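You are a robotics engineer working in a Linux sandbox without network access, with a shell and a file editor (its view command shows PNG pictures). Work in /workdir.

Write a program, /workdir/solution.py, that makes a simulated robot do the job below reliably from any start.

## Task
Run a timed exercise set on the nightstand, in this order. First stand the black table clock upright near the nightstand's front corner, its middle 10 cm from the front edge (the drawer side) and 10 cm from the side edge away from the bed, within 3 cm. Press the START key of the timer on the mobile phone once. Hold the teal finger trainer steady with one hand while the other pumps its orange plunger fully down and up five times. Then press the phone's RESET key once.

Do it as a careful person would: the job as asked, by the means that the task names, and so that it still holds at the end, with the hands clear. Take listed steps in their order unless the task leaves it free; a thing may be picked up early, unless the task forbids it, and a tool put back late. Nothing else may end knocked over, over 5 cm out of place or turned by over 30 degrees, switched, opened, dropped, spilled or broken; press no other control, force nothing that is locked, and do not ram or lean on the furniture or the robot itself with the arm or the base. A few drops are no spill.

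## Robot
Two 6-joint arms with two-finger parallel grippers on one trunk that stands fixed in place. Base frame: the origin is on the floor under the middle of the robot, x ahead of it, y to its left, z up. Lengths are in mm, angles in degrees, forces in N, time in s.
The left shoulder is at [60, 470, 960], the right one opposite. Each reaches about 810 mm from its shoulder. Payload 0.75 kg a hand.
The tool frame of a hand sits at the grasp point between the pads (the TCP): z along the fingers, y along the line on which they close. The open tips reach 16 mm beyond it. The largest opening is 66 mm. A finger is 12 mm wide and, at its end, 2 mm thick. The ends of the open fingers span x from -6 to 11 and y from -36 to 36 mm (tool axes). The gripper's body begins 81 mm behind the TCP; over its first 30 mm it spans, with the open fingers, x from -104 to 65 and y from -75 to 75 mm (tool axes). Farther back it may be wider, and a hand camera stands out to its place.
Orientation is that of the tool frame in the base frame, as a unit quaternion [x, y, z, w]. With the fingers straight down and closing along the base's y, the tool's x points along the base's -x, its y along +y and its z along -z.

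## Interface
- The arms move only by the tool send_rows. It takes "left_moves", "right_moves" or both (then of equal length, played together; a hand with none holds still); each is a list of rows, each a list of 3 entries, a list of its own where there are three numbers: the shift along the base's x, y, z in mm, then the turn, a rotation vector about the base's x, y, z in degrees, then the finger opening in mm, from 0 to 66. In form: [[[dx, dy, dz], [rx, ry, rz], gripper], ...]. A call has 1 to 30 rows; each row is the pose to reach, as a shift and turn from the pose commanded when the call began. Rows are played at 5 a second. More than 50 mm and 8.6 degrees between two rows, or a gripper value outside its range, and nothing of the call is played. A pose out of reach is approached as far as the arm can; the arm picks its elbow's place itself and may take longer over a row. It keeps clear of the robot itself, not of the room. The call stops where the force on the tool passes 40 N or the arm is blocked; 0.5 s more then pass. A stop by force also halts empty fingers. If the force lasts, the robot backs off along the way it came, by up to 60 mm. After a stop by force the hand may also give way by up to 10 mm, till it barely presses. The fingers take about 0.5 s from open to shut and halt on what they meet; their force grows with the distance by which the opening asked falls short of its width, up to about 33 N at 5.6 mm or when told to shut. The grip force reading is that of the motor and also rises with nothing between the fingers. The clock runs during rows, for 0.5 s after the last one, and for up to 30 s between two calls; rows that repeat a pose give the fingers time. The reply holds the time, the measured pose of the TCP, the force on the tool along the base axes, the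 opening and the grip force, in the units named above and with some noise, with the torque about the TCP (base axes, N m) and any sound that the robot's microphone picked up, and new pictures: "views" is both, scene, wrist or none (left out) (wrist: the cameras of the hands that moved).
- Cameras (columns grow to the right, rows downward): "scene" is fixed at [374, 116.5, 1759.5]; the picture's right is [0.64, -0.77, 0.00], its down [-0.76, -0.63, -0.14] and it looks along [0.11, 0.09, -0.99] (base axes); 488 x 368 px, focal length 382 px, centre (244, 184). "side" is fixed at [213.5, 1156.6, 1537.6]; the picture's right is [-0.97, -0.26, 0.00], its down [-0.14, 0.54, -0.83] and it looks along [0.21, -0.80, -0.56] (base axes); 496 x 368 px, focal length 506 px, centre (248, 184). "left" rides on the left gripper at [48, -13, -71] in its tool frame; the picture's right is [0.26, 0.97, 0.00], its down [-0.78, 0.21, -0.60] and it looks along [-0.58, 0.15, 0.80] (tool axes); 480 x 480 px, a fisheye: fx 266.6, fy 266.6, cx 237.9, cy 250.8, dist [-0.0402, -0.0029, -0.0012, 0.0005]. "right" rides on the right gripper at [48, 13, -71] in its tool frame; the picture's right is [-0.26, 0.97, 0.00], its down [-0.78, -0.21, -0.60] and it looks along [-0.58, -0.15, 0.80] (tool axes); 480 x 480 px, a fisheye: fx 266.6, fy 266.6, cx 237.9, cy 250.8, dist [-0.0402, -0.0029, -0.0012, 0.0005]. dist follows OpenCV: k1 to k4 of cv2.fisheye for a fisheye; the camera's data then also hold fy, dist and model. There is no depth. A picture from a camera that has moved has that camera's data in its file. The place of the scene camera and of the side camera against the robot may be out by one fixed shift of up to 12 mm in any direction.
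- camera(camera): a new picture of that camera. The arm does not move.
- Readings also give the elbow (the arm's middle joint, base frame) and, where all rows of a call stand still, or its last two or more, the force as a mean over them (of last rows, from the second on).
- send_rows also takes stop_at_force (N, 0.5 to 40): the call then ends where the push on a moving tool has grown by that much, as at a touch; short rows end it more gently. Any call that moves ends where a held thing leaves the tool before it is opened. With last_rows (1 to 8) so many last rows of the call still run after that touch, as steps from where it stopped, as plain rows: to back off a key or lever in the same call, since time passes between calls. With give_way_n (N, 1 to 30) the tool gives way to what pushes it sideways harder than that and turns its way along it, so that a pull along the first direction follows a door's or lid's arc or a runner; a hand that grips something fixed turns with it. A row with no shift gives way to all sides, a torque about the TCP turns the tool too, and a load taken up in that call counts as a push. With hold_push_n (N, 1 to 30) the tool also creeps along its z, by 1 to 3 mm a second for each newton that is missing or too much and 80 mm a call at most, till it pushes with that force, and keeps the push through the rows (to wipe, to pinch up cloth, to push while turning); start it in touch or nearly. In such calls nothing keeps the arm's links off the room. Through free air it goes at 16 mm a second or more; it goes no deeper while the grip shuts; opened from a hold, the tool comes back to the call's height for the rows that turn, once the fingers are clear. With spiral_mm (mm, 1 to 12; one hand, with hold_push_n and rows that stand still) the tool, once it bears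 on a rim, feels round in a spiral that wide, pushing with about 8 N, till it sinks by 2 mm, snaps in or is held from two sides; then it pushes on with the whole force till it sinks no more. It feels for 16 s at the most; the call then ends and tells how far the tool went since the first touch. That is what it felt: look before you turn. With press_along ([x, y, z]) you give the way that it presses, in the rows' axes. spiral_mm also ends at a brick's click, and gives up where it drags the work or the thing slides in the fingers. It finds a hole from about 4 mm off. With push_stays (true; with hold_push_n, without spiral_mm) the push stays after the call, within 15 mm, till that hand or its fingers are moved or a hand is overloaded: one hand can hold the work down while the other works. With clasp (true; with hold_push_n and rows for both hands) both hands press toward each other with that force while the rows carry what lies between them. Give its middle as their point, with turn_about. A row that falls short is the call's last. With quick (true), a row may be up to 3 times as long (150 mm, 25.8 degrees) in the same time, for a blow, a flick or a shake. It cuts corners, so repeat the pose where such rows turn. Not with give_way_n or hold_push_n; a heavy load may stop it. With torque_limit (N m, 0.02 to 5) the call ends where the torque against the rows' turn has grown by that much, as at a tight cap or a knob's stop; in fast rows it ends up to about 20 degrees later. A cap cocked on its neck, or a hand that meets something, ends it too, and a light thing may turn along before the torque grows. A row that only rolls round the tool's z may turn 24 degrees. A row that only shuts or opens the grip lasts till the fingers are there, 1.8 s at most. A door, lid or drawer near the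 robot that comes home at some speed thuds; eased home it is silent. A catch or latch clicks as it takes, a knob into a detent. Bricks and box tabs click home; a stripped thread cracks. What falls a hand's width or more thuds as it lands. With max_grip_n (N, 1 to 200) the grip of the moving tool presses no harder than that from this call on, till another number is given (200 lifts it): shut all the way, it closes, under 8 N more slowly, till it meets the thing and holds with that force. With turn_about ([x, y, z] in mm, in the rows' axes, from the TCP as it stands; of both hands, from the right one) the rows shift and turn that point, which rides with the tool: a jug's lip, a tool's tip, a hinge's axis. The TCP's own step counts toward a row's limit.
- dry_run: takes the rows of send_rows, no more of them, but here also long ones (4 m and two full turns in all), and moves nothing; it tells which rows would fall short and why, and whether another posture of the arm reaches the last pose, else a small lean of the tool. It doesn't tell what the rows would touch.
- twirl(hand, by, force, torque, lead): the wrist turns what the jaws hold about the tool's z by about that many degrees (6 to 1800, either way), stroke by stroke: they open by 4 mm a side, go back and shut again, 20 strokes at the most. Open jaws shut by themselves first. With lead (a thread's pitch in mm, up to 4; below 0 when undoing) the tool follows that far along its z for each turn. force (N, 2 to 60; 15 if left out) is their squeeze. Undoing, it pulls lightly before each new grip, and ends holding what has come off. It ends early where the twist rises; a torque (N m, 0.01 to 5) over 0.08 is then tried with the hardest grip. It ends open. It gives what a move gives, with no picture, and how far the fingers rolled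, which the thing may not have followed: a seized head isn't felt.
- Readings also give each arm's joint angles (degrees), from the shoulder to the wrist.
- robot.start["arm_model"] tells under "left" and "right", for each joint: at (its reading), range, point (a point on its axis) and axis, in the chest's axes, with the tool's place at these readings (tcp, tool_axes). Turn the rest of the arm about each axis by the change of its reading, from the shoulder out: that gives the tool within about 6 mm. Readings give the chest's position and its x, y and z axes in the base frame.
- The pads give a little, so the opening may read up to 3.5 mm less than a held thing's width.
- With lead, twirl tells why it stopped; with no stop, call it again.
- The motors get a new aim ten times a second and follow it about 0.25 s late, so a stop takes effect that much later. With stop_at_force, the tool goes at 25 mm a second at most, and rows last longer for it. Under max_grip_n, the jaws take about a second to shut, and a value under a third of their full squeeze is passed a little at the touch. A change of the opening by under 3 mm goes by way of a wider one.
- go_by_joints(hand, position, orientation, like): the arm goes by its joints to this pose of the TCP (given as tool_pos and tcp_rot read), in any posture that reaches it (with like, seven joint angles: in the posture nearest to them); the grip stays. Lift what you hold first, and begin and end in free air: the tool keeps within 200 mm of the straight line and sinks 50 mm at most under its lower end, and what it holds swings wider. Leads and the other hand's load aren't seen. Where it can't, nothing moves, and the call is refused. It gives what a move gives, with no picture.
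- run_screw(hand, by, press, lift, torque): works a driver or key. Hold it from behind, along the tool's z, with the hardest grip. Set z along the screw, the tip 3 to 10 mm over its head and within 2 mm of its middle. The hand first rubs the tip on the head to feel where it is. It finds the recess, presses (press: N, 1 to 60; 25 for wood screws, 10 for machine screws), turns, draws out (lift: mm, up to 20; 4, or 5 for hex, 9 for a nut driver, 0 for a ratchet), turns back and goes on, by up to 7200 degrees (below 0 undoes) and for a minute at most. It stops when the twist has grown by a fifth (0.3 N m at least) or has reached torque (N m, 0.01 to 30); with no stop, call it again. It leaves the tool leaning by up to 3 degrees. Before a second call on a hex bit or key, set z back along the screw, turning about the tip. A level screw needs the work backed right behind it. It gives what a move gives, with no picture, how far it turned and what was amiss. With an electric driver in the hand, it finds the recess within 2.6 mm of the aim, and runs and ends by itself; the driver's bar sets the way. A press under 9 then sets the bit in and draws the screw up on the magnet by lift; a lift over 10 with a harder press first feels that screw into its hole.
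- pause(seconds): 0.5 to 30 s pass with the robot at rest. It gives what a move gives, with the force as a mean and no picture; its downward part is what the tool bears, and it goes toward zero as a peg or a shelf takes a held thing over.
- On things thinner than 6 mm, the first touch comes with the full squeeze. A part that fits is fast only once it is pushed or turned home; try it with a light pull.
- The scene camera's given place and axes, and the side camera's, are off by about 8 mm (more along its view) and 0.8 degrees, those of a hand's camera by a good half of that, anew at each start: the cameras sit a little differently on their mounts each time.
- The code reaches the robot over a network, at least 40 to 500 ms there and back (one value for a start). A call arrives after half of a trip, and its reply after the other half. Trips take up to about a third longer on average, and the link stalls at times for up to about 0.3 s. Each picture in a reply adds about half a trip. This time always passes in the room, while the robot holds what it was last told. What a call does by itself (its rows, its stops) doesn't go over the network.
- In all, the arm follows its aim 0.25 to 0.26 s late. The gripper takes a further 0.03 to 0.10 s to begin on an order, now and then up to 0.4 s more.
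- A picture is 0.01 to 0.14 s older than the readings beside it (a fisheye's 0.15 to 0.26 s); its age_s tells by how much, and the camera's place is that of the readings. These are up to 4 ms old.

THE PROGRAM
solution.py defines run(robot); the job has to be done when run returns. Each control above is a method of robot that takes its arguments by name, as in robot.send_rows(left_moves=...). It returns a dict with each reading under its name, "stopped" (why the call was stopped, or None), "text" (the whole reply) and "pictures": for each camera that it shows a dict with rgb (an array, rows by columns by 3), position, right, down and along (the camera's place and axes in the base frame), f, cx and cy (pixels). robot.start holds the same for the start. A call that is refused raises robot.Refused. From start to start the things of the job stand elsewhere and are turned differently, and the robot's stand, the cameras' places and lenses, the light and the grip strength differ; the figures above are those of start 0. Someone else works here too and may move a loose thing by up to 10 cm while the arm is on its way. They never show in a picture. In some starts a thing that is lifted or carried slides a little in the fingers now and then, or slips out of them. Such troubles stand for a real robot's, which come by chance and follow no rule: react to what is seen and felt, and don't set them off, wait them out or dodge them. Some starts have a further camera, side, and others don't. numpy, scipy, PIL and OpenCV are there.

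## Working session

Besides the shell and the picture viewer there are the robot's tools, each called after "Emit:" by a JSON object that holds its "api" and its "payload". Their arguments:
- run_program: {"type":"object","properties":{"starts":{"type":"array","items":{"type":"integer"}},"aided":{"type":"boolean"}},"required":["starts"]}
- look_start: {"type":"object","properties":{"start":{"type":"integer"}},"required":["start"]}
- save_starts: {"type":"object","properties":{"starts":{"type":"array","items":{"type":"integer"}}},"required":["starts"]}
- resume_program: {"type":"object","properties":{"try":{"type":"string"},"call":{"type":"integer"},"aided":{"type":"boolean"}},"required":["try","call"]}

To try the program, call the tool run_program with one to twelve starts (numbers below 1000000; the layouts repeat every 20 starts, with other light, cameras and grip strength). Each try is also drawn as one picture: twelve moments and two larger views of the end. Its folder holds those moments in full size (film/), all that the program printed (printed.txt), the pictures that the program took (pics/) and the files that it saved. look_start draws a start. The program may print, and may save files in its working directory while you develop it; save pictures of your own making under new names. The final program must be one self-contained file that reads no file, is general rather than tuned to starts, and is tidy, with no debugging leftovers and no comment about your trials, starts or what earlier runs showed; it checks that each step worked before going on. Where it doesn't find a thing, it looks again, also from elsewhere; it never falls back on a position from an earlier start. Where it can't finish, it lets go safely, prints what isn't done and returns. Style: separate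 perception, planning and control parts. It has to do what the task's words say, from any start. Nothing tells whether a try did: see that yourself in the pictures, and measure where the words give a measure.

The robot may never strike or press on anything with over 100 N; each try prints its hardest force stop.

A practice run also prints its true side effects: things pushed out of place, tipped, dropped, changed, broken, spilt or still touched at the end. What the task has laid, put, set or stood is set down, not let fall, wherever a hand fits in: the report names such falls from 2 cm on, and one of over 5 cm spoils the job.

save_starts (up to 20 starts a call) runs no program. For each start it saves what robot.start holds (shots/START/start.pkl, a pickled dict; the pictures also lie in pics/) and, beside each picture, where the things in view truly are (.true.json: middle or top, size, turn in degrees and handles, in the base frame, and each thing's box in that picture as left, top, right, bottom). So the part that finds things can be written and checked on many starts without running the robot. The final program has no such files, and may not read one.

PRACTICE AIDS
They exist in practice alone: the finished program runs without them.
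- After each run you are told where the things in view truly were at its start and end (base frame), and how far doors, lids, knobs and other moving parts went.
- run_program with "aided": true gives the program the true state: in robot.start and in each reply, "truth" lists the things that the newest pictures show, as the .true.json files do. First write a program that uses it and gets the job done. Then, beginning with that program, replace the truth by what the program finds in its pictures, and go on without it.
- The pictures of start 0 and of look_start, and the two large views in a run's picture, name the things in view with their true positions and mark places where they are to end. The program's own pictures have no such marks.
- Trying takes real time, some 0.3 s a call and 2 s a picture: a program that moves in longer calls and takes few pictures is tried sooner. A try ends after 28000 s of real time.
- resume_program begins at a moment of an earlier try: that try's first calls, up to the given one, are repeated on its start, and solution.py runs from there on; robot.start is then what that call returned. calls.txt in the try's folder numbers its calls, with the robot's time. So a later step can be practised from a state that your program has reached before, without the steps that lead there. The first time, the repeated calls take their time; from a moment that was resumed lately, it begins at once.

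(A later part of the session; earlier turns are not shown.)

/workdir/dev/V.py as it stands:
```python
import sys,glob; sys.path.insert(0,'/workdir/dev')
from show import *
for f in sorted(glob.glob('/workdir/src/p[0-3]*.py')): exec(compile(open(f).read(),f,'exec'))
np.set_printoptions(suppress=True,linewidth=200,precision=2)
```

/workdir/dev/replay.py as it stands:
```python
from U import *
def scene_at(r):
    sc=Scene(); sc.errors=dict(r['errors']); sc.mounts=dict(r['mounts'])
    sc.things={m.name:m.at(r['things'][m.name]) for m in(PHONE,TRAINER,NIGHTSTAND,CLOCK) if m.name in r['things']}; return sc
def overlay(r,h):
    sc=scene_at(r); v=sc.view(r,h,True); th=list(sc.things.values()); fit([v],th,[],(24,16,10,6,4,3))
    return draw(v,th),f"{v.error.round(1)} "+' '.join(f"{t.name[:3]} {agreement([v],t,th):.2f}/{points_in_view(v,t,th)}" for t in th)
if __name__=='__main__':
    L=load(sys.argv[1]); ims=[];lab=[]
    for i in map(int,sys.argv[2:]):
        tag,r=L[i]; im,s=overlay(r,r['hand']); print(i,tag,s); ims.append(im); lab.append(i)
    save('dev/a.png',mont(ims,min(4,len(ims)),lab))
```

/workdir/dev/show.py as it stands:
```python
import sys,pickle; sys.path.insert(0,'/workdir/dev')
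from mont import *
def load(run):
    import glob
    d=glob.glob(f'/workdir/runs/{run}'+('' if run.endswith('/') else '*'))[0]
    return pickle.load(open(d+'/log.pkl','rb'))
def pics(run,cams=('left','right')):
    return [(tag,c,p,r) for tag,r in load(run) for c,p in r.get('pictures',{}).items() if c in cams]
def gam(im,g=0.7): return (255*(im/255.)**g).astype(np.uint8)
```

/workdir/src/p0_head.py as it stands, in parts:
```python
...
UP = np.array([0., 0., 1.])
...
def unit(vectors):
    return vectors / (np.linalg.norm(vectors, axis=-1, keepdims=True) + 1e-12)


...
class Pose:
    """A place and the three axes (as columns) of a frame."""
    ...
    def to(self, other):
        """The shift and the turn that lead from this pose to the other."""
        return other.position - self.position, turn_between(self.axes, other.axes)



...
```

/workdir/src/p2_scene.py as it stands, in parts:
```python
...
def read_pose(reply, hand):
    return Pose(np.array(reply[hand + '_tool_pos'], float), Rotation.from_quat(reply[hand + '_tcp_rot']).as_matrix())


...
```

```bash
cd /workdir && cat src/p5_job.py; cat dev/build.sh dev/wrap.py; cat dev/rep.py
```

```text
# =============================================================================
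# Control: the job
# =============================================================================

STROKES = 5
CLOCK_TOLERANCE = 22.
HOLD_PUSH = 22.
# Poses from which the hands' cameras see the tabletop; the later ones serve for looking again.
LOOKOUTS = [{'left': Pose((300, 370, 1030), hand_axes(-55, 38)), 'right': Pose((340, -80, 1040), hand_axes(45, 27))},
            {'left': Pose((400, 330, 1010), hand_axes(-70, 35)), 'right': Pose((380, -60, 1000), hand_axes(30, 30))},
            {'left': Pose((260, 260, 1060), hand_axes(-35, 35)), 'right': Pose((400, -130, 1060), hand_axes(70, 32))}]
# Poses in which the open fingers stand out against the wall.
FINGER_CHECKS = {'left': [Pose((340, 330, 1040), hand_axes(heading, 55)) for heading in (-42, -25, -60)],
                 'right': [Pose((370, -130, 1060), hand_axes(heading, 55)) for heading in (10, -5, 25)]}


class Job:
    """The right hand moves the clock and holds the trainer; the left hand presses keys and pumps."""

    def __init__(self, robot):
        self.link, self.scene = Link(robot), Scene()
        self.hands = self.left, self.right = [Hand(self.link, self.scene, name) for name in HANDS]
        self.clicked = {}  # for each key that has been pressed, whether it clicked
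        self.exercise_plan = None
        self.strokes = 0

    # ---- looking

    def calibrate_cameras(self):
        for hand in self.hands:
            best = 0.
            for pose in FINGER_CHECKS[hand.name]:
                hand.travel(pose, opening=OPEN, rest=2, look=True)
                opened = self.link.reply
                hand.play([hand.command], opening=SHUT, rest=4, look=True)
                mount, score = camera_mount(opened, self.link.reply, hand.name)
                if score > best:
                    self.scene.mounts[hand.name], best = mount, score
                if best > 0.55:
                    break

    def look_around(self):
        self.exercise_plan = None
        for lookout in LOOKOUTS:
            for hand in self.hands:
                hand.travel(lookout[hand.name], opening=OPEN, rest=2)
            cameras = self.link.robot.start['pictures']
            missing = self.scene.survey({camera: self.link.call('camera', camera=camera) for camera in cameras})
            if not missing:
                return
        raise Failure('cannot find the ' + ' and the '.join(missing))

    # ---- the clock

    def clock_miss(self):
        return np.linalg.norm(self.scene.things['clock'].pose[:2] - self.scene.things['nightstand'].world(GOAL)[:2])

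    def holds_clock(self):
        return self.right.opening == SHUT and 38 < self.right.gap < 58

    def grasp_clock(self, heading, tilt):
        hand = self.right

        def backed(distance):
            return grasp_pose(self.scene.things['clock'], heading, tilt, distance)

        def miss():
            across = backed(0).axes[:, 1]
            return across * (across @ (backed(0).position - hand.pose.position))

        hand.travel(backed(APPROACH), opening=OPEN, look=True)
        hand.check('clock')
        hand.play([hand.command_for(backed(STANDOFF))], rest=2, look=True)
        hand.steer('clock', miss, 2.)
        hand.play([hand.command.moved(*hand.pose.to(backed(0)))], pace=15, rest=2)
        hand.play([hand.command], opening=SHUT, rest=5, look=True)
        if not self.holds_clock():
            raise Upset('the fingers did not close on the clock')

    def carry_clock(self, place):
        """Takes the held clock over the other things, till the hand is a little above the pose place."""
        hand = self.right
        hand.lift(place.world(TIP)[2] + CARRY_LIFT, pace=20, look=True)
        hand.play([hand.command_for(place, CARRY_LIFT - hand.lag)], pace=25, look=True)
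        hand.play([hand.command_for(place, HOVER + 20)], pace=15, rest=2, look=True)
        hand.free_lag = hand.lag

    def move_clock(self):
        hand = self.right
        if self.clock_miss() < CLOCK_TOLERANCE:
            return
        heading, tilt, placed = plan_clock(self.scene, hand.arm)
        try:
            self.grasp_clock(heading, tilt)
            planned, target = grasp_pose(self.scene.things['clock'], heading, tilt), grasp_pose(placed, placed.pose[2], tilt)
            place = Pose(target.world(planned.local(hand.pose.position)), target.axes @ planned.axes.T @ hand.pose.axes)
            for _ in range(3):
                with contextlib.suppress(Upset):
                    if self.holds_clock():
                        self.carry_clock(place)
                    break
        finally:
            self.release_clock()
        self.look_around()
        if self.clock_miss() > CLOCK_TOLERANCE:
            raise Upset('the clock stands off its place')

    def release_clock(self):
        """Opens the hand; a clock that it holds is first lowered till its weight is taken."""
        hand = self.right
        if self.holds_clock():
            with contextlib.suppress(Upset):
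                hand.bear(TOP_HEIGHT + GRASP_HEIGHT - 10, 18, pace=5)
        hand.play([hand.command], opening=OPEN, rest=3, look=True)

    # ---- the timer

    def key_has_worked(self, key):
        """Judges by the timer's bar in the last picture, or else by the click."""
        full = self.scene.timer_is_full(self.link.reply, self.left.name)
        return self.clicked[key] if full is None else full == (key == 'RESET')

    def press_key(self, key):
        hand, spot = self.left, KEYS[key] + KEY_AIM
        hand.hover('phone', spot, plan_key(self.scene, hand.arm, key), 1.5)
        if key in self.clicked and self.key_has_worked(key):
            return
        self.clicked[key] = False
        self.clicked[key] = hand.creep(TOP_HEIGHT + spot[2])
        hand.lift(TOP_HEIGHT + spot[2] + HOVER, pace=45, rest=2, look=True)
        hand.check('phone')
        if not self.key_has_worked(key):
            raise Upset(f'the timer did not follow the {key} key')

    # ---- the trainer

    def prepare_exercise(self):
        if self.exercise_plan is None:
            self.exercise_plan = plan_exercise(self.scene, self.right.arm, self.left.arm)

    def check_hold(self):
        if self.right.push < HOLD_PUSH / 2 or abs(self.right.tip[2] - TOP_HEIGHT - TRAINER_TOP) > 8:
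            raise Upset('the trainer is not held')

    def exercise(self):
        holder, pumper = self.right, self.left
        if self.strokes == STROKES:
            return
        self.prepare_exercise()
        spot, holding, pumping = self.exercise_plan
        pumper.withdraw()
        holder.hover('trainer', spot, holding, 2.5)
        holder.bear(TOP_HEIGHT + TRAINER_TOP, HOLD_PUSH, pace=10)
        self.check_hold()
        pumper.hover('trainer', PLUNGER_TOP * UP, pumping, 5.)
        self.pump()
        pumper.withdraw()
        holder.travel(LOOKOUTS[0][holder.name])

    def pump(self):
        """The first stroke feels for the plunger's stop; the others have to get as deep."""
        hand, top = self.left, TOP_HEIGHT + PLUNGER_TOP
        down, bottom = hand.arm.swung(hand.command, hand.push - (hand.tip[2] - top) - 28), -np.inf
        while self.strokes < STROKES:
            self.check_hold()
            hand.play([down], pace=25)
            if hand.tip[2] > bottom + 0.5:
                hand.sink(top - PLUNGER_TRAVEL + 4)
                down, bottom = hand.arm.swung(hand.command, 2), hand.tip[2]
            if bottom < top - PLUNGER_TRAVEL - 7:
                raise Upset('the fingers missed the plunger')
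            self.strokes += 1
            hand.lift(bottom + PLUNGER_TRAVEL + 9)

    # ---- the whole

    def attempt(self, step, *arguments):
        """Runs the step; after an upset, it looks around and runs it again."""
        for number in range(5):
            try:
                if number:
                    self.look_around()
                return step(*arguments)
            except Upset as upset:
                print(f'Looking again: {upset}.')
        raise Failure('too many upsets')

    def finish(self):
        self.look_around()
        if self.clock_miss() > 30:
            self.move_clock()

    def run(self):
        steps = {'calibrate the hand cameras': (self.calibrate_cameras,),
                 'find the things': (self.look_around,),
                 'stand the clock at its place': (self.move_clock,),
                 'plan the exercise': (self.prepare_exercise,),
                 'press START': (self.press_key, 'START'),
                 'pump the trainer': (self.exercise,),
                 'press RESET': (self.press_key, 'RESET'),
                 'check that the clock still stands at its place': (self.finish,)}
        try:
            for name in list(steps):
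                self.attempt(*steps[name])
                del steps[name]
        except (Failure, self.link.robot.Refused) as reason:
            for hand in self.hands:
                with contextlib.suppress(Upset, self.link.robot.Refused):
                    hand.travel(LOOKOUTS[0][hand.name])
            print(f'Stopped: {reason}. Not done: {"; ".join(steps)}. Strokes made: {self.strokes} of {STROKES}.')


def run(robot):
    Job(robot).run()
cd /workdir; if [ "$1" = final ]; then cat src/p*.py > solution.py; else cat src/p*.py dev/wrap.py $1 > solution.py; fi; python -m py_compile solution.py && wc -l solution.py; rm -rf __pycache__


# ---- development logging ----
import pickle, sys, time, traceback
LOG = []
_call = Link.call
def call(self, control, **kw):
    fr = sys._getframe(1); names = []; hand = None; job = None; cmd = None
    while fr is not None and not (fr.f_code.co_name == 'run' and 'robot' in fr.f_locals):
        me = fr.f_locals.get('self')
        if isinstance(me, Hand) and hand is None: hand = me; cmd = fr.f_locals['command'] if fr.f_code.co_name == 'send' else me.command
        if isinstance(me, Job): job = me
        if fr.f_code.co_name not in ('play', 'send', 'attempt', '<dictcomp>', 'run'): names.append(fr.f_code.co_name)
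        fr = fr.f_back
    old = self.reply
    try: r = _call(self, control, **kw)
    except Exception as e: print('refused', control, names, str(e)[:200]); raise
    d = dict(r); d['kw'] = kw; d['control'] = control
    if d.get('pictures') is old.get('pictures'): d['pictures'] = {}
    if job:
        d['things'] = {n: t.pose.copy() for n, t in job.scene.things.items()}
        d['errors'] = dict(job.scene.errors); d['mounts'] = dict(job.scene.mounts)
        d['state'] = dict(strokes=job.strokes, clicked=dict(job.clicked), hands={h.name: (h.command.position, h.command.axes, h.opening, h.free_lag) for h in job.hands})
    if hand: d['hand'] = hand.name; d['cmd'] = (cmd.position, cmd.axes)
    LOG.append(('/'.join(names[::-1]), d))
    return r
Link.call = call
_run = run
def run(robot):
    LOG.append(('start', robot.start))
    try: _run(robot)
    except Exception: traceback.print_exc(file=sys.stdout)
    finally: pickle.dump(LOG, open('log.pkl', 'wb'))
from replay import *
import re
def now(r,name):
    v=[t['now'] for t in r.get('truth',[]) if name in t['name']]; return v[0] if v else None
def tip(r,h):
    e=r['errors'][h]; return read_pose(r,h).moved(e[:3],e[3:]).world(TIP)
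def report(run):
    L=load(run); out=[run]; first=None
    F=max((np.linalg.norm(r[h+'_contact_force']),t.split('/')[-2:]) for t,r in L for h in HANDS)
    out.append(f"maxF {F[0]:.0f}@{F[1][0][:5]}")
    runs=[]
    for i,(t,r) in enumerate(L):
        if 'creep' in t:
            if 'creep' not in L[i-1][0]: runs.append([])
            runs[-1].append(i)
    for idx in runs:
        waits=[i for i in idx if 'wait' in L[i][0]]
        if not waits: out.append('\n  key: no wait'); continue
        ck=[i for i in idx if 'click' in str(L[i][1].get('heard'))]; j=idx[-1]+1
        while 'lift' in L[j+1][0]: j+=1
        n=sum(str(L[i][1].get('heard')).count('click') for i in idx); m=sum(str(L[i][1].get('heard')).count('click') for i in range(idx[-1]+1,j+1))
        r=L[ck[0] if ck else idx[-1]][1]; ph=PHONE.at(r['things']['phone']); p=ph.local(tip(r,'left')); key='START' if p[1]<0 else 'RESET'
        nudges=sum('swing' in L[i][0] for i in idx if i>waits[0])
        sc=scene_at(L[j][1]); ok=sc.track(L[j][1],'left','phone'); full=sc.timer_is_full(L[j][1],'left')
        if key=='START' and first is None: first=r['time']
        e=L[idx[-1]][1]
        out.append(f"\n  {key} clicks {n}+{m} park {tip(L[waits[0]-1][1],'left')[2]-746.5:.1f} at{(p-KEYS[key]-(0,0,1)).round(1)} {r['time']-L[waits[0]-1][1]['time']:.0f}s nudges {nudges} sunk {tip(r,'left')[2]-tip(e,'left')[2]:.1f} key {now(r,key.lower())}->{now(e,key.lower())} bar {full}{'' if ok else ' UNTRACKED'}")
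    P=[(t,r) for t,r in L if 'pump' in t]
    if P:
        seq=[now(r,'plunger') for t,r in P]
        out.append(f"\n  pump {' '.join('%g'%round(s,1) if s is not None else '%.0f'%tip(r,'left')[2] for s,(t,r) in zip(seq,P))} bottom {min(tip(r,'left')[2] for t,r in P):.1f} holdFz {min(r['right_contact_force'][2] for t,r in P):.0f}..{max(r['right_contact_force'][2] for t,r in P):.0f} z {tip(P[-1][1],'right')[2]:.0f} done {P[-1][1]['time']-(first or 0):.0f}s")
    for i,(t,r) in enumerate(L):
        if r.get('stopped') or 'out of reach' in r['text'] or (r.get('heard') and 'creep' not in t and 'press_key/lift' not in t): out.append(f"\n  ! {i} {t[-30:]} {str(r.get('stopped'))[:80]} {r.get('heard')} {'REACH' if 'out of reach' in r['text'] else ''}")
    print(*out)
if __name__=='__main__':
    for a in sys.argv[1:]:
        for d in sorted(glob.glob(f'runs/{a}*')): report(d[5:]+'/')
```

```bash
cd /workdir; ls dev; ls runs | tail -30; cat dev/replay.py dev/log.py
```

```text
U.py
V.py
a.png
bar.py
build.sh
cam.py
e1.py
ekey.py
fingercal.py
kin.py
log.py
m0.png
m9.png
mont.py
mounts.pkl
moves.py
plot.py
rep.py
replay.py
resume.py
screen.py
shape.pkl
shapecal.py
shapes.py
show.py
src_010
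t.py
tplan.py
truth.py
tt.pkl
ttrack.py
ttshow.py
wrap.py
x1.py
x2.py
x3.py
x4.py
xlib.py
012_start0
013_start0
014_start0
015_start0
016_start0
017_start0
018_start0
019_start0
020_start0
021_start0
022_start0
023_start0
024_start0
025_start0
026_start1
026_start19
026_start2
026_start3
026_start5
026_start6
027_start10
027_start11
027_start12
027_start13
027_start14
027_start4
027_start6
027_start7
027_start8
027_start9
from U import *
def scene_at(r):
    sc=Scene(); sc.errors=dict(r['errors']); sc.mounts=dict(r['mounts'])
    sc.things={m.name:m.at(r['things'][m.name]) for m in(PHONE,TRAINER,NIGHTSTAND,CLOCK) if m.name in r['things']}; return sc
def overlay(r,h):
    sc=scene_at(r); v=sc.view(r,h,True); th=list(sc.things.values()); fit([v],th,[],(24,16,10,6,4,3))
    return draw(v,th),f"{v.error.round(1)} "+' '.join(f"{t.name[:3]} {agreement([v],t,th):.2f}/{points_in_view(v,t,th)}" for t in th)
if __name__=='__main__':
    L=load(sys.argv[1]); ims=[];lab=[]
    for i in map(int,sys.argv[2:]):
        tag,r=L[i]; im,s=overlay(r,r['hand']); print(i,tag,s); ims.append(im); lab.append(i)
    save('dev/a.png',mont(ims,min(4,len(ims)),lab))
from U import *
def show(run,pat='',lo=0,hi=999):
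    import re
    for i,(tag,r) in enumerate(load(run)):
        if 'hand' not in r or not re.search(pat,tag) or not lo<=i<=hi: continue
        h=r['hand']; p=read_pose(r,h); e=r['errors'][h] if 'errors' in r else np.zeros(6); tp=p.moved(e[:3],e[3:]); c=Pose(*r['cmd']); d,w=c.to(p)
        f=lambda v,k=1:' '.join(f'{x:.{k}f}' for x in v)
        now=[f"{t['name'].split()[1][:3]}={t['now']}" for t in r.get('truth',[]) if t.get('now')]
        print(f"{i} {r['time']:.1f} {'/'.join(x[:7] for x in tag.split('/')[-2:])}{'J' if r.get('control')=='go_by_joints' else ''} {h[0]} {f(tp.world(TIP))} |{f(d,0)} |F{f(r[h+'_contact_force'],0)} g{r[h+'_finger_gap']:.0f}",r.get('heard') or '',*now,(r['stopped'] or '')[:90],'REACH' if 'out of reach' in r['text'] else '','P' if r.get('pictures') else '')
if __name__=='__main__': show(sys.argv[1],*sys.argv[2:3],*map(int,sys.argv[3:]))
```

```bash
cd /workdir && ls runs/027_start12* ; cat runs/027_start12*/printed.txt; tail -5 runs/027_start12*/calls.txt; cat dev/screen.py; cat dev/ttrack.py; free -m
```

```text
calls.txt
film
film.png
pics
printed.txt
solution.py
10 22.4 s send_rows
11 22.9 s camera
12 23.7 s camera
13 24.5 s camera
14 25.3 s camera
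from replay import *
def screen(r,h='left',res=.45):
    sc=scene_at(r); v=sc.view(r,h,True); th=list(sc.things.values()); fit([v],th,[],(24,16,10,6,4,3)); fit([v],th,[sc.things['phone']],(6,4,3))
    x,y=np.meshgrid(np.arange(-70,70,res),np.arange(36,-36,-res)); P=sc.things['phone'].world(np.stack([x,y,0*x+9.5],-1))
    return v.colours(v.project(P)).clip(0,255).astype(np.uint8)
if __name__=='__main__':
    import re
    L=load(sys.argv[1]); pat=sys.argv[2] if len(sys.argv)>2 else ''; ims=[];lab=[]
    for i,(tag,r) in enumerate(L):
        if 'left' in r.get('pictures',{}) and 'phone' in r.get('things',{}) and re.search(pat,tag) and 'time' in r:
            ims.append(screen(r)); lab.append(f"{i} t={r['time']}")
    save('dev/a.png',mont(ims,4,lab))
from replay import *
import re,time
rng=np.random.default_rng(0)
def cases(runs):
    for a in runs:
        for d in sorted(glob.glob(f'runs/{a}*')):
            L=load(d[5:]+'/')
            for i,(t,r) in enumerate(L):
                if r.get('hand') in r.get('pictures',{}) and re.search('hover|grasp_clock/(travel|steer)|press_key/lift',t+('/steer' if t.endswith('grasp_clock') and r['right_finger_gap']>60 else '')):
                    yield d[5:],i,t,r,('clock' if 'clock' in t else 'phone' if 'key' in t else 'trainer')
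def run1(r,name,shift=None):
    sc=scene_at(r); h=r['hand']
    if shift is not None: sc.things[name].pose+=shift
    v=sc.view(r,h,True); th=list(sc.things.values()); w=sc.things[name]; p0=w.pose.copy()
    align(v,th); fit([v],th,[w],(10,6,4,3,2.5))
    oth=[agreement([v],t,th) for t in th if t is not w and t.name!='nightstand' and points_in_view(v,t,th)>60]
    res=[agreement([v],w,th),min(oth+[1]),w.pose.copy(),v.error,points_in_view(v,w,th)]
    if has_moved(v,w,[t for t in th if t is not w]): res[0]-=1
    return res
if __name__=='__main__':
    out=[]
    for run,i,t,r,name in cases(sys.argv[1:]):
        t0=time.time(); a,o,p,e,n=run1(r,name); dt=time.time()-t0
        ang=rng.uniform(0,7); d=rng.uniform(20,80); s=np.array([d*np.cos(ang),d*np.sin(ang),rng.uniform(-10,10)])
        a2,o2,p2,e2,n2=run1(r,name,s)
        out.append(dict(run=run,i=i,t=t,name=name,h=r['hand'],a=a,o=o,n=n,e=e,e0=r['errors'][r['hand']],dp=p-r['things'][name],dt=dt,a2=a2,o2=o2,s=s,dp2=p2-p,de2=e2-e))
    pickle.dump(out,open('dev/tt.pkl','wb'))
               total        used        free      shared  buff/cache   available
Mem:            3987         347        3243          13         622        3640
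Swap:              0           0           0
```

```bash
cd /workdir && cat dev/U.py; ls runs/027_start12/pics; ls shots | head -40
```

```text
from V import *
MOUNTS=pickle.load(open('dev/mounts.pkl','rb'))
def mkview(p,r,c,mount=np.zeros(6)):
    pos,A=camera_pose(p)
    if c in('scene','side'): v=View(p,pos,A,pos,np.zeros(6),[9,9,11,.6,.6,.6])
    else:
        t=read_pose(r,c); R=t.axes
        v=View(p,pos+R@mount[:3],R@rotation(mount[3:])@R.T@A,t.position,np.zeros(6),[6,6,6,3,3,3])
        for s in finger_shapes(r[c+'_finger_gap']): v.blank(t.world(filled(s)),4)
    v.name=c
    return v
def truth_of(run):
    T={}
    for tag,r in load(run):
        for t in r.get('truth',[]): T[t['name']]=t
    return T
def true_poses(T):
    f=lambda k:np.array((*T[k]['centre'][:2],T[k]['yaw']))
    top=np.array(T['nightstand top']['top'][:2])+np.array([.7071,-.7071])*158.9+np.array([.7071,.7071])*15.7
    return dict(nightstand=np.array((*top,45)),phone=f('mobile phone'),trainer=f('finger press trainer'),clock=f('table clock'))
def draw(v,things,k=1):
    im=cv2.resize(gam(v.image.clip(0,255)),None,fx=k,fy=k); im[cv2.resize(v.usable,None,fx=k,fy=k)==0]//=2
    for t in things:
        m=matched_outline(v,t,things,3)
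        if m is None: continue
        for p,o,c in zip(m[1],m[3],m[4]): cv2.circle(im,(int((p[0]+.5)*k),int((p[1]+.5)*k)),1,(0,255,0) if c*np.exp(-(o/1.8)**2)>.4 else (255,0,0),-1 if k>1 else 0)
    return im
000_left.json
000_left.png
000_right.json
000_right.png
000_scene.json
000_scene.png
000_side.json
000_side.png
002_left.json
002_left.png
003_left.json
003_left.png
006_right.json
006_right.png
007_right.json
007_right.png
014_scene.json
014_scene.png
015_right.json
015_right.png
016_left.json
016_left.png
017_side.json
017_side.png
0
1
10
11
12
13
14
15
16
17
18
19
2
3
4
5
6
7
8
9
```

```bash
cd /workdir && python dev/log.py 027_start7/ | cut -c1-125
```

```text
1 2.0 calibra/travelJ l 336.0 326.1 1056.2 |1 -1 -5 |F11 0 5 g66    
2 3.3 calibra/travel l 336.0 326.5 1055.7 |1 -1 -6 |F10 1 5 g66    P
3 5.5 calibra l 335.9 326.8 1056.1 |1 -0 -5 |F9 2 4 g0    P
4 7.7 calibra/travelJ r 375.4 -135.0 1067.3 |2 2 -14 |F7 13 4 g66    
5 9.0 calibra/travel r 375.2 -134.9 1067.3 |2 2 -14 |F6 14 2 g66    P
6 11.3 calibra r 374.9 -134.8 1067.0 |2 2 -14 |F6 13 3 g0    P
7 13.0 look_ar/travelJ l 289.0 367.6 1041.3 |-0 -1 -8 |F4 -1 -8 g0    
8 15.5 look_ar/travel l 288.4 368.2 1041.0 |-1 -0 -9 |F0 0 -0 g66    
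9 17.4 look_ar/travelJ r 332.6 -87.6 1051.1 |-3 -1 -8 |F-9 -12 -8 g0    
10 20.0 look_ar/travel r 332.3 -87.7 1051.1 |-3 -1 -8 |F-1 -1 -0 g66    
15 30.6 grasp_c/travelJ r 452.4 -59.8 912.1 |-1 1 -2 |F4 3 6 g66    
16 31.6 grasp_c/travel r 452.4 -60.3 911.6 |-1 1 -3 |F2 3 5 g66    P
17 33.5 move_cl/grasp_c r 503.3 -32.9 851.0 |-5 -2 -9 |F-12 -11 6 g66    P
18 35.0 grasp_c/steer r 504.9 -33.6 852.4 |-4 -2 -8 |F-9 -8 5 g66    P
19 37.4 move_cl/grasp_c r 570.4 7.6 817.6 |-5 -2 -11 |F-14 -14 7 g66    
20 39.5 move_cl/grasp_c r 571.1 7.4 817.6 |-4 -2 -11 |F-10 -9 5 g48    P
21 41.6 lift/swing r 578.7 16.4 894.9 |-4 -1 -51 |F-1 2 -10 g48    P
22 42.8 lift/swing r 579.8 16.1 904.7 |-3 -2 -53 |F0 -0 -12 g48    P
23 45.9 move_cl/carry_c r 388.0 183.4 939.9 |-0 -5 -21 |F-7 -21 2 g48    P
24 48.5 move_cl/carry_c r 385.3 178.2 846.9 |-1 -5 -21 |F-6 -18 5 g48    P
25 51.2 bear/swing r 382.8 173.8 818.8 |-2 -3 -9 |F-5 -12 8 g48    
26 52.5 bear/swing r 383.2 175.1 818.7 |-1 -1 -3 |F-9 -19 11 g48    
27 55.0 move_cl/release r 383.2 174.9 818.3 |-1 -1 -4 |F-3 -3 -0 g66    P
28 56.0 look_ar/travelJ l 287.2 368.4 1044.6 |-3 0 -5 |F-6 -2 -8 g66    
29 57.3 look_ar/travel l 287.4 368.5 1045.0 |-2 0 -5 |F-6 -2 -6 g66    
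30 59.1 travel/withdra r 310.7 110.7 895.1 |-3 -1 -29 |F5 17 -7 g66    
31 61.8 look_ar/travelJ r 333.8 -84.9 1036.3 |-1 2 -23 |F-1 -0 -10 g66    
32 63.0 look_ar/travel r 334.8 -85.4 1037.2 |-0 2 -22 |F-1 -0 -9 g66    
37 66.0 hover/travelJ l 506.0 178.6 942.8 |-3 4 -8 |F-12 8 -0 g66    
38 67.7 hover/travel l 506.9 177.1 943.7 |-3 3 -7 |F-9 7 0 g0    P
39 70.4 press_k/hover l 546.3 150.1 828.6 |-3 1 -10 |F-12 8 3 g0    P
40 72.6 press_k/hover l 570.8 135.5 778.4 |-4 2 -8 |F-14 8 5 g0    P
41 74.6 hover/steer l 574.3 133.7 777.4 |-3 1 -9 |F-15 10 3 g0    P
42 76.8 hover/steer l 573.2 135.4 775.4 |-2 1 -11 |F7 -4 3 g0    P
43 78.9 creep/swing l 567.9 138.1 758.6 |-2 1 -5 |F-1 1 4 g0    
44 80.2 creep/swing l 564.6 140.6 748.5 |-2 1 -6 |F-8 5 4 g0    
45 82.2 creep/wait l 564.6 140.8 748.1 |-2 2 -6 |F-7 4 4 g0    
46 84.3 creep/wait l 564.5 141.2 747.8 |-2 2 -6 |F-6 4 3 g0    
47 86.4 creep/wait l 564.5 141.4 747.4 |-2 2 -7 |F-5 3 3 g0    
48 88.5 creep/wait l 564.3 141.3 747.4 |-3 2 -7 |F-5 3 4 g0    
49 90.6 creep/wait l 564.3 141.3 747.2 |-3 2 -7 |F-6 2 4 g0  sta=0.2   
50 92.7 creep/wait l 564.3 141.3 747.1 |-3 2 -7 |F-5 2 3 g0  sta=0.4   
51 94.8 creep/wait l 564.3 141.4 746.9 |-3 2 -7 |F-4 2 3 g0  sta=0.5   
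52 96.9 creep/wait l 564.1 141.5 746.3 |-3 2 -8 |F-4 2 3 g0 click sta=0.7   
53 102.8 creep/wait l 564.1 141.5 746.0 |-3 2 -8 |F-3 1 3 g0  sta=1.0   
54 104.5 lift/swing l 572.4 135.6 781.1 |-8 6 -33 |F2 -2 -8 g0    P
55 106.8 exercis/withdra l 528.1 164.1 925.7 |1 -1 -25 |F16 -10 -2 g0    
56 109.1 hover/travelJ r 481.5 -97.5 941.7 |-5 -1 -9 |F-14 -8 -0 g66    
57 110.9 hover/travel r 483.3 -97.4 941.4 |-4 -1 -9 |F-16 -7 -1 g0    P
58 113.7 exercis/hover r 488.9 -4.0 829.9 |-2 -3 -9 |F-18 -13 3 g0    P
59 115.6 exercis/hover r 491.1 30.3 798.7 |-3 -5 -10 |F-17 -15 6 g0    P
60 117.9 hover/steer r 493.1 33.4 798.8 |-2 -6 -10 |F-18 -16 6 g0    P
61 120.9 bear/swing r 488.4 33.0 769.1 |4 3 12 |F-8 -8 14 g0    
62 122.2 hover/travelJ l 434.4 83.7 924.1 |-1 3 -27 |F-0 1 -8 g0    
63 123.6 hover/travel l 434.4 83.2 925.3 |-1 3 -26 |F-0 0 -7 g0    P
64 126.0 exercis/hover l 461.2 54.3 830.2 |-2 3 -9 |F-12 13 2 g0    P
65 127.9 exercis/pump l 456.1 60.4 789.7 |2 -2 10 |F-1 4 14 g0  plu=9.7   
66 129.2 sink/swing l 455.9 60.6 785.7 |3 -3 12 |F-6 9 16 g0  plu=13.6   
67 130.5 sink/swing l 456.0 60.6 784.2 |5 -5 16 |F-10 11 16 g0  plu=15.0   
68 131.8 sink/swing l 456.1 60.5 784.0 |6 -6 22 |F-2 2 24 g0  plu=15.0   
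69 133.5 lift/swing l 459.6 57.6 814.2 |-5 6 -32 |F1 1 -9 g0    
70 135.4 exercis/pump l 456.2 60.3 784.2 |6 -6 20 |F-4 6 18 g0  plu=15.0   
71 137.2 lift/swing l 459.7 57.0 817.1 |-5 5 -29 |F4 -5 -7 g0    
72 139.1 exercis/pump l 456.0 60.8 784.3 |5 -5 20 |F-14 14 21 g0  plu=15.0   
73 140.8 lift/swing l 459.9 57.8 814.4 |-4 6 -32 |F0 1 -9 g0    
74 142.7 exercis/pump l 457.0 60.2 784.4 |6 -6 21 |F-7 10 18 g0  plu=15.0   
75 144.4 lift/swing l 459.0 57.7 814.2 |-5 6 -32 |F4 -5 -9 g0    
76 146.3 exercis/pump l 456.7 60.6 784.2 |6 -6 20 |F-13 13 20 g0  plu=15.0   
77 148.0 lift/swing l 459.1 58.8 813.7 |-5 7 -32 |F-1 -1 -8 g0    
78 149.7 exercis/withdra l 442.5 77.1 927.8 |3 -2 -23 |F11 -13 -1 g0    
79 152.1 travel/withdra r 491.7 -88.8 926.8 |-0 3 -24 |F17 10 -4 g0    
80 154.4 exercis/travelJ r 338.9 -84.0 1042.8 |4 3 -16 |F10 13 4 g0    
81 155.7 exercis/travel r 337.7 -85.4 1042.0 |2 2 -17 |F10 14 5 g0    
82 157.4 hover/travelJ l 527.0 192.6 927.2 |-2 -1 -24 |F16 -10 -0 g0    
83 158.6 hover/travel l 527.7 193.1 927.7 |-1 -0 -23 |F14 -9 -0 g0    P
84 162.6 press_k/hover l 563.5 172.6 830.0 |-5 2 -9 |F-14 8 3 g0    P
85 164.6 press_k/hover l 588.5 158.2 776.8 |-6 3 -10 |F-15 9 4 g0    P
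86 166.3 hover/steer l 593.3 155.7 777.1 |-5 2 -9 |F-18 10 3 g0    P
87 168.0 creep/swing l 587.4 159.2 757.5 |-5 1 -8 |F-17 10 4 g0    
88 169.3 creep/swing l 585.6 161.3 749.3 |-5 2 -7 |F-17 10 4 g0    
89 171.4 creep/wait l 585.8 161.3 749.4 |-5 2 -7 |F-15 8 4 g0    
90 173.5 creep/wait l 586.1 161.0 749.4 |-4 1 -7 |F-11 8 3 g0    
91 175.6 creep/wait l 586.6 161.1 749.4 |-4 2 -7 |F-11 6 4 g0    
92 177.7 creep/wait l 586.7 161.0 749.3 |-4 1 -7 |F-9 5 3 g0    
93 178.9 creep/swing l 586.7 161.1 749.1 |-3 1 -6 |F-8 4 5 g0    
94 181.0 creep/wait l 586.5 161.1 748.5 |-3 1 -7 |F-7 4 5 g0    
95 183.1 creep/wait l 586.6 161.0 748.2 |-3 1 -7 |F-5 3 5 g0    
96 185.2 creep/wait l 586.7 161.0 748.0 |-3 1 -7 |F-5 3 5 g0    
97 187.3 creep/wait l 586.7 161.0 747.7 |-3 1 -8 |F-5 3 4 g0    
98 189.3 creep/wait l 586.6 161.2 747.4 |-3 1 -8 |F-5 3 4 g0    
99 191.3 creep/wait l 586.6 161.2 747.1 |-3 1 -8 |F-4 2 4 g0    
100 193.4 creep/wait l 586.3 161.2 746.6 |-4 1 -9 |F-5 2 4 g0  res=0.1   
101 195.4 creep/wait l 586.3 161.2 746.5 |-4 1 -9 |F-3 2 3 g0  res=0.2   
102 197.4 creep/wait l 586.3 161.2 746.3 |-4 1 -9 |F-4 2 3 g0  res=0.4   
103 199.5 creep/wait l 586.3 161.2 746.1 |-4 1 -9 |F-3 2 4 g0  res=0.6   
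104 201.5 creep/wait l 586.5 161.2 746.3 |-3 1 -9 |F-3 2 4 g0 click res=0.7   
105 207.5 creep/wait l 586.5 161.2 746.0 |-3 1 -9 |F-2 1 4 g0  res=1.0   
106 209.1 lift/swing l 594.7 156.6 781.0 |-9 5 -33 |F8 -5 -8 g0    P
107 211.2 travel/withdra l 548.1 186.7 926.4 |0 3 -25 |F16 -8 -1 g0    
108 213.5 look_ar/travelJ l 290.9 369.5 1046.0 |2 1 -4 |F9 -2 6 g0    
109 216.2 look_ar/travel l 290.5 369.2 1045.6 |1 0 -4 |F-0 2 -0 g66    
110 217.2 look_ar/travelJ r 335.7 -86.5 1047.4 |0 0 -12 |F1 0 -2 g0    
111 219.1 look_ar/travel r 335.8 -86.8 1047.5 |0 -0 -12 |F-1 -2 -2 g66    
```

```bash
cd /workdir && python dev/rep.py 026_start1 026_start2 026_start3 026_start5 027_start4 027_start6 027_start7 027_start8 027_start9 027_start10 027_start11 027_start13 027_start14 | grep -v pump
```

```text
026_start1/ maxF 26@bear 
  START clicks 1+0 park 2.8 at[-1.3 -0.8 -1.5] 30s nudges 0 sunk 0.3 key 0.7->0.9 bar False 
  RESET clicks 1+0 park 2.2 at[-1.8  0.9 -1.1] 24s nudges 0 sunk 0.2 key 0.6->0.9 bar True 
026_start19/ maxF 29@bear 
  START clicks 1+0 park 0.9 at[0.3 2.5 0.1] 15s nudges 0 sunk 0.1 key 0.7->1.0 bar False 
  RESET clicks 1+0 park 3.3 at[ 2.1 -0.7  0.2] 29s nudges 0 sunk 0.3 key 0.6->0.9 bar True 
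026_start2/ maxF 26@exerc 
  START clicks 1+0 park 1.9 at[-1.2 -0.6 -0.3] 8s nudges 0 sunk 0.4 key 0.7->1.0 bar False 
  RESET clicks 1+0 park 1.9 at[-2.6  0.5 -0. ] 11s nudges 0 sunk 0.4 key 0.7->1.0 bar True 
026_start3/ maxF 32@bear 
  START clicks 1+0 park 2.9 at[ 1.  -1.5  0.1] 34s nudges 0 sunk 0.6 key 0.7->0.9 bar False 
  RESET clicks 1+0 park 3.0 at[-0.9 -1.4  0.4] 14s nudges 0 sunk 0.4 key 0.7->1.0 bar True 
026_start5/ maxF 26@sink 
  START clicks 1+0 park 1.6 at[-0.3 -0.3 -0.4] 14s nudges 0 sunk 0.4 key 0.7->1.0 bar False 
  RESET clicks 1+0 park 3.4 at[ 0.8  0.4 -0.3] 29s nudges 0 sunk 0.2 key 0.7->0.9 bar True 
027_start4/ maxF 27@exerc 
  START clicks 1+1 park 2.9 at[ 1.1  0.1 -0.4] 37s nudges 0 sunk 0.2 key 0.6->0.8 bar False 
  RESET clicks 1+0 park 1.1 at[ 1.6  0.9 -0.3] 31s nudges 1 sunk 0.5 key 0.7->1.0 bar True 
027_start6/ maxF 26@bear 
  START clicks 1+0 park 1.9 at[-3.1 -0.5 -0.3] 10s nudges 0 sunk 0.5 key 0.6->1.0 bar False 
  RESET clicks 1+0 park 1.7 at[-2.1 -0.2 -0.2] 10s nudges 0 sunk 0.5 key 0.6->1.0 bar True 
027_start7/ maxF 29@exerc 
  START clicks 1+0 park 2.0 at[-2.8  0.6 -0.2] 17s nudges 0 sunk 0.3 key 0.7->1.0 bar False 
  RESET clicks 1+0 park 2.8 at[ 0.7  0.9 -0.2] 32s nudges 1 sunk 0.3 key 0.7->1.0 bar True 
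027_start8/ maxF 26@exerc 
  START clicks 1+0 park -0.5 at[-1.1  0.5 -0.8] 5s nudges 0 sunk 0.3 key 0.6->1.0 bar False 
  RESET clicks 1+0 park 3.2 at[ 1.6 -0.1 -0.8] 45s nudges 0 sunk 0.1 key 0.6->0.8 bar True 
027_start9/ maxF 29@sink 
  START clicks 1+0 park 0.8 at[-2.2 -1.2 -1. ] 8s nudges 0 sunk 0.4 key 0.8->1.0 bar False 
  RESET clicks 1+0 park 0.3 at[-1.5 -0.5 -0.7] 12s nudges 0 sunk 0.3 key 0.7->1.0 bar True 
027_start10/ maxF 29@sink 
  START clicks 1+0 park 3.0 at[-0.6 -0.1 -0.6] 29s nudges 0 sunk 0.3 key 0.7->0.9 bar False 
  RESET clicks 1+0 park 3.0 at[-4.   1.  -0.1] 16s nudges 0 sunk 0.4 key 0.7->1.0 bar True 
027_start11/ maxF 28@bear 
  START clicks 1+1 park 2.6 at[ 1.9 -0.3 -0.1] 30s nudges 1 sunk 0.3 key 0.6->0.9 bar False 
  RESET clicks 1+0 park 0.5 at[-3.5  1.9  0. ] 6s nudges 0 sunk 0.5 key 0.7->1.0 bar True 
027_start13/ maxF 24@lift 
  START clicks 1+0 park 3.2 at[ 0.9 -0.6 -0.5] 43s nudges 0 sunk 0.2 key 0.6->0.8 bar None 
  RESET clicks 1+0 park 2.2 at[-2.4 -1.  -0.1] 12s nudges 0 sunk 0.4 key 0.6->1.0 bar True 
027_start14/ maxF 27@exerc 
  START clicks 1+0 park 2.9 at[-0.7  1.7 -0.3] 57s nudges 9 sunk 1.1 key 0.6->1.0 bar False 
  RESET clicks 1+1 park 1.2 at[-2.4  1.7 -0.7] 25s nudges 0 sunk 0.2 key 0.7->1.0 bar True 
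```

```bash
cd /workdir && cat dev/tplan.py dev/V.py; cat > dev/tstiff.py <<'E'
from replay import *
X=[];Y=[]
for d in sorted(glob.glob('runs/02[67]*')):
    try: L=load(d[5:]+'/')
    except Exception: continue
    for i,(t,r) in enumerate(L):
        if 'creep' in t or 'press_key/hover/steer' in t:
            p=read_pose(r,'left'); c=Pose(*r['cmd']); dd=c.to(p)[0]
            o=unit((p.position-(60,470,960))*(1,1,0)); s=np.cross(UP,o); F=np.array(r['left_contact_force'])
            X.append([dd@o,dd@s,dd[2],1]); Y.append([F@o,F@s,F[2]])
X=np.array(X);Y=np.array(Y); K=np.linalg.lstsq(X,Y,rcond=None)[0]; print(K.round(2),(Y-X@K).std(0),Y.std(0),Y.mean(0),X.std(0))
E
cd /workdir && python dev/tstiff.py
```

```text
from U import *
import json,time
def layout(k):
    T={}
    for f in glob.glob(f'shots/{k}/pics/*.true.json'):
        for t in json.load(open(f))['things']: T[t['name']]=t
    if 'mobile phone' not in T: T['mobile phone']=dict(centre=np.array(T['nightstand top']['top'])+(14,-114,0),yaw=-45)
    return true_poses(T)
def desc(arm,pose):
    z=pose.axes[:,2]; h=np.degrees(np.arctan2(z[1],z[0])); t=np.degrees(np.arccos(-z[2]))
    roll=turn_between(np.eye(3),hand_axes(h,t).T@pose.axes)[2]
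    bend=np.degrees(np.arccos(unit(arm.wrist(pose)-arm.elbow(pose))@z))
    return f"h{h:.0f}({h-arm.heading(pose.position):.0f}) t{t:.0f} r{roll:.0f} sp{arm.spare_reach(pose):.0f} b{bend:.0f}"
if __name__=='__main__':
  start=pickle.load(open('shots/0/start.pkl','rb')); arms={h:Arm(start,h) for h in HANDS}
  for k in range(20):
    TP=layout(k); sc=Scene(); sc.things={m.name:m.at(TP[m.name]) for m in(PHONE,TRAINER,CLOCK,NIGHTSTAND)}
    t0=time.time(); h,t,pl=plan_clock(sc,arms['right']); pose=grasp_pose(pl,pl.pose[2],t); t1=time.time()
    s=f"{k} pick {desc(arms['right'],grasp_pose(sc.things['clock'],h,t))} | put {desc(arms['right'],pose)} off {np.linalg.norm(pose.position[:2]-sc.things['nightstand'].world(GOAL)[:2]):.0f}"
    sc.things['clock']=CLOCK.at((*pose.position[:2],np.degrees(np.arctan2(pose.axes[1,2],pose.axes[0,2]))))
    ax=plan_key(sc,arms['left'],'START'); p=Pose(sc.things['phone'].world(KEYS['START'])-ax@TIP,ax); t2=time.time()
    s+=f" | key {desc(arms['left'],p)} c{clearance(arms['left'].balls(p),sc.things.values(),PHONE.parts[-1]):.0f}"
    spot,ha,pa=plan_exercise(sc,arms['right'],arms['left']); tr=sc.things['trainer']; t3=time.time()
    H=Pose(tr.world(spot)-ha@TIP,ha); P=Pose(tr.world((0,0,49))-pa@TIP,pa); a=arms['right'].balls(H); b=arms['left'].balls(P)
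    s+=f"\n    hold {spot[:2].round()} {desc(arms['right'],H)} c{clearance(a,sc.things.values(),TRAINER.parts[0]):.0f} | pump {desc(arms['left'],P)} c{clearance(b,[sc.things['clock']]):.0f} mutual {(cdist(a[:,:3],b[:,:3])-a[:,3:]-b[:,3]).min():.0f}  T {t1-t0:.1f} {t2-t1:.1f} {t3-t2:.1f}"
    print(s)
import sys,glob; sys.path.insert(0,'/workdir/dev')
from show import *
for f in sorted(glob.glob('/workdir/src/p[0-3]*.py')): exec(compile(open(f).read(),f,'exec'))
np.set_printoptions(suppress=True,linewidth=200,precision=2)
[[ 6.08 -0.11 -0.04]
 [-1.4   0.36  0.18]
 [-1.93  0.05  0.36]
 [ 3.7  -0.01  6.43]] [4.58 0.6  0.83] [6.67 0.68 1.2 ] [-5.24  0.11  3.65] [1.03 0.88 2.49 0.  ]
```

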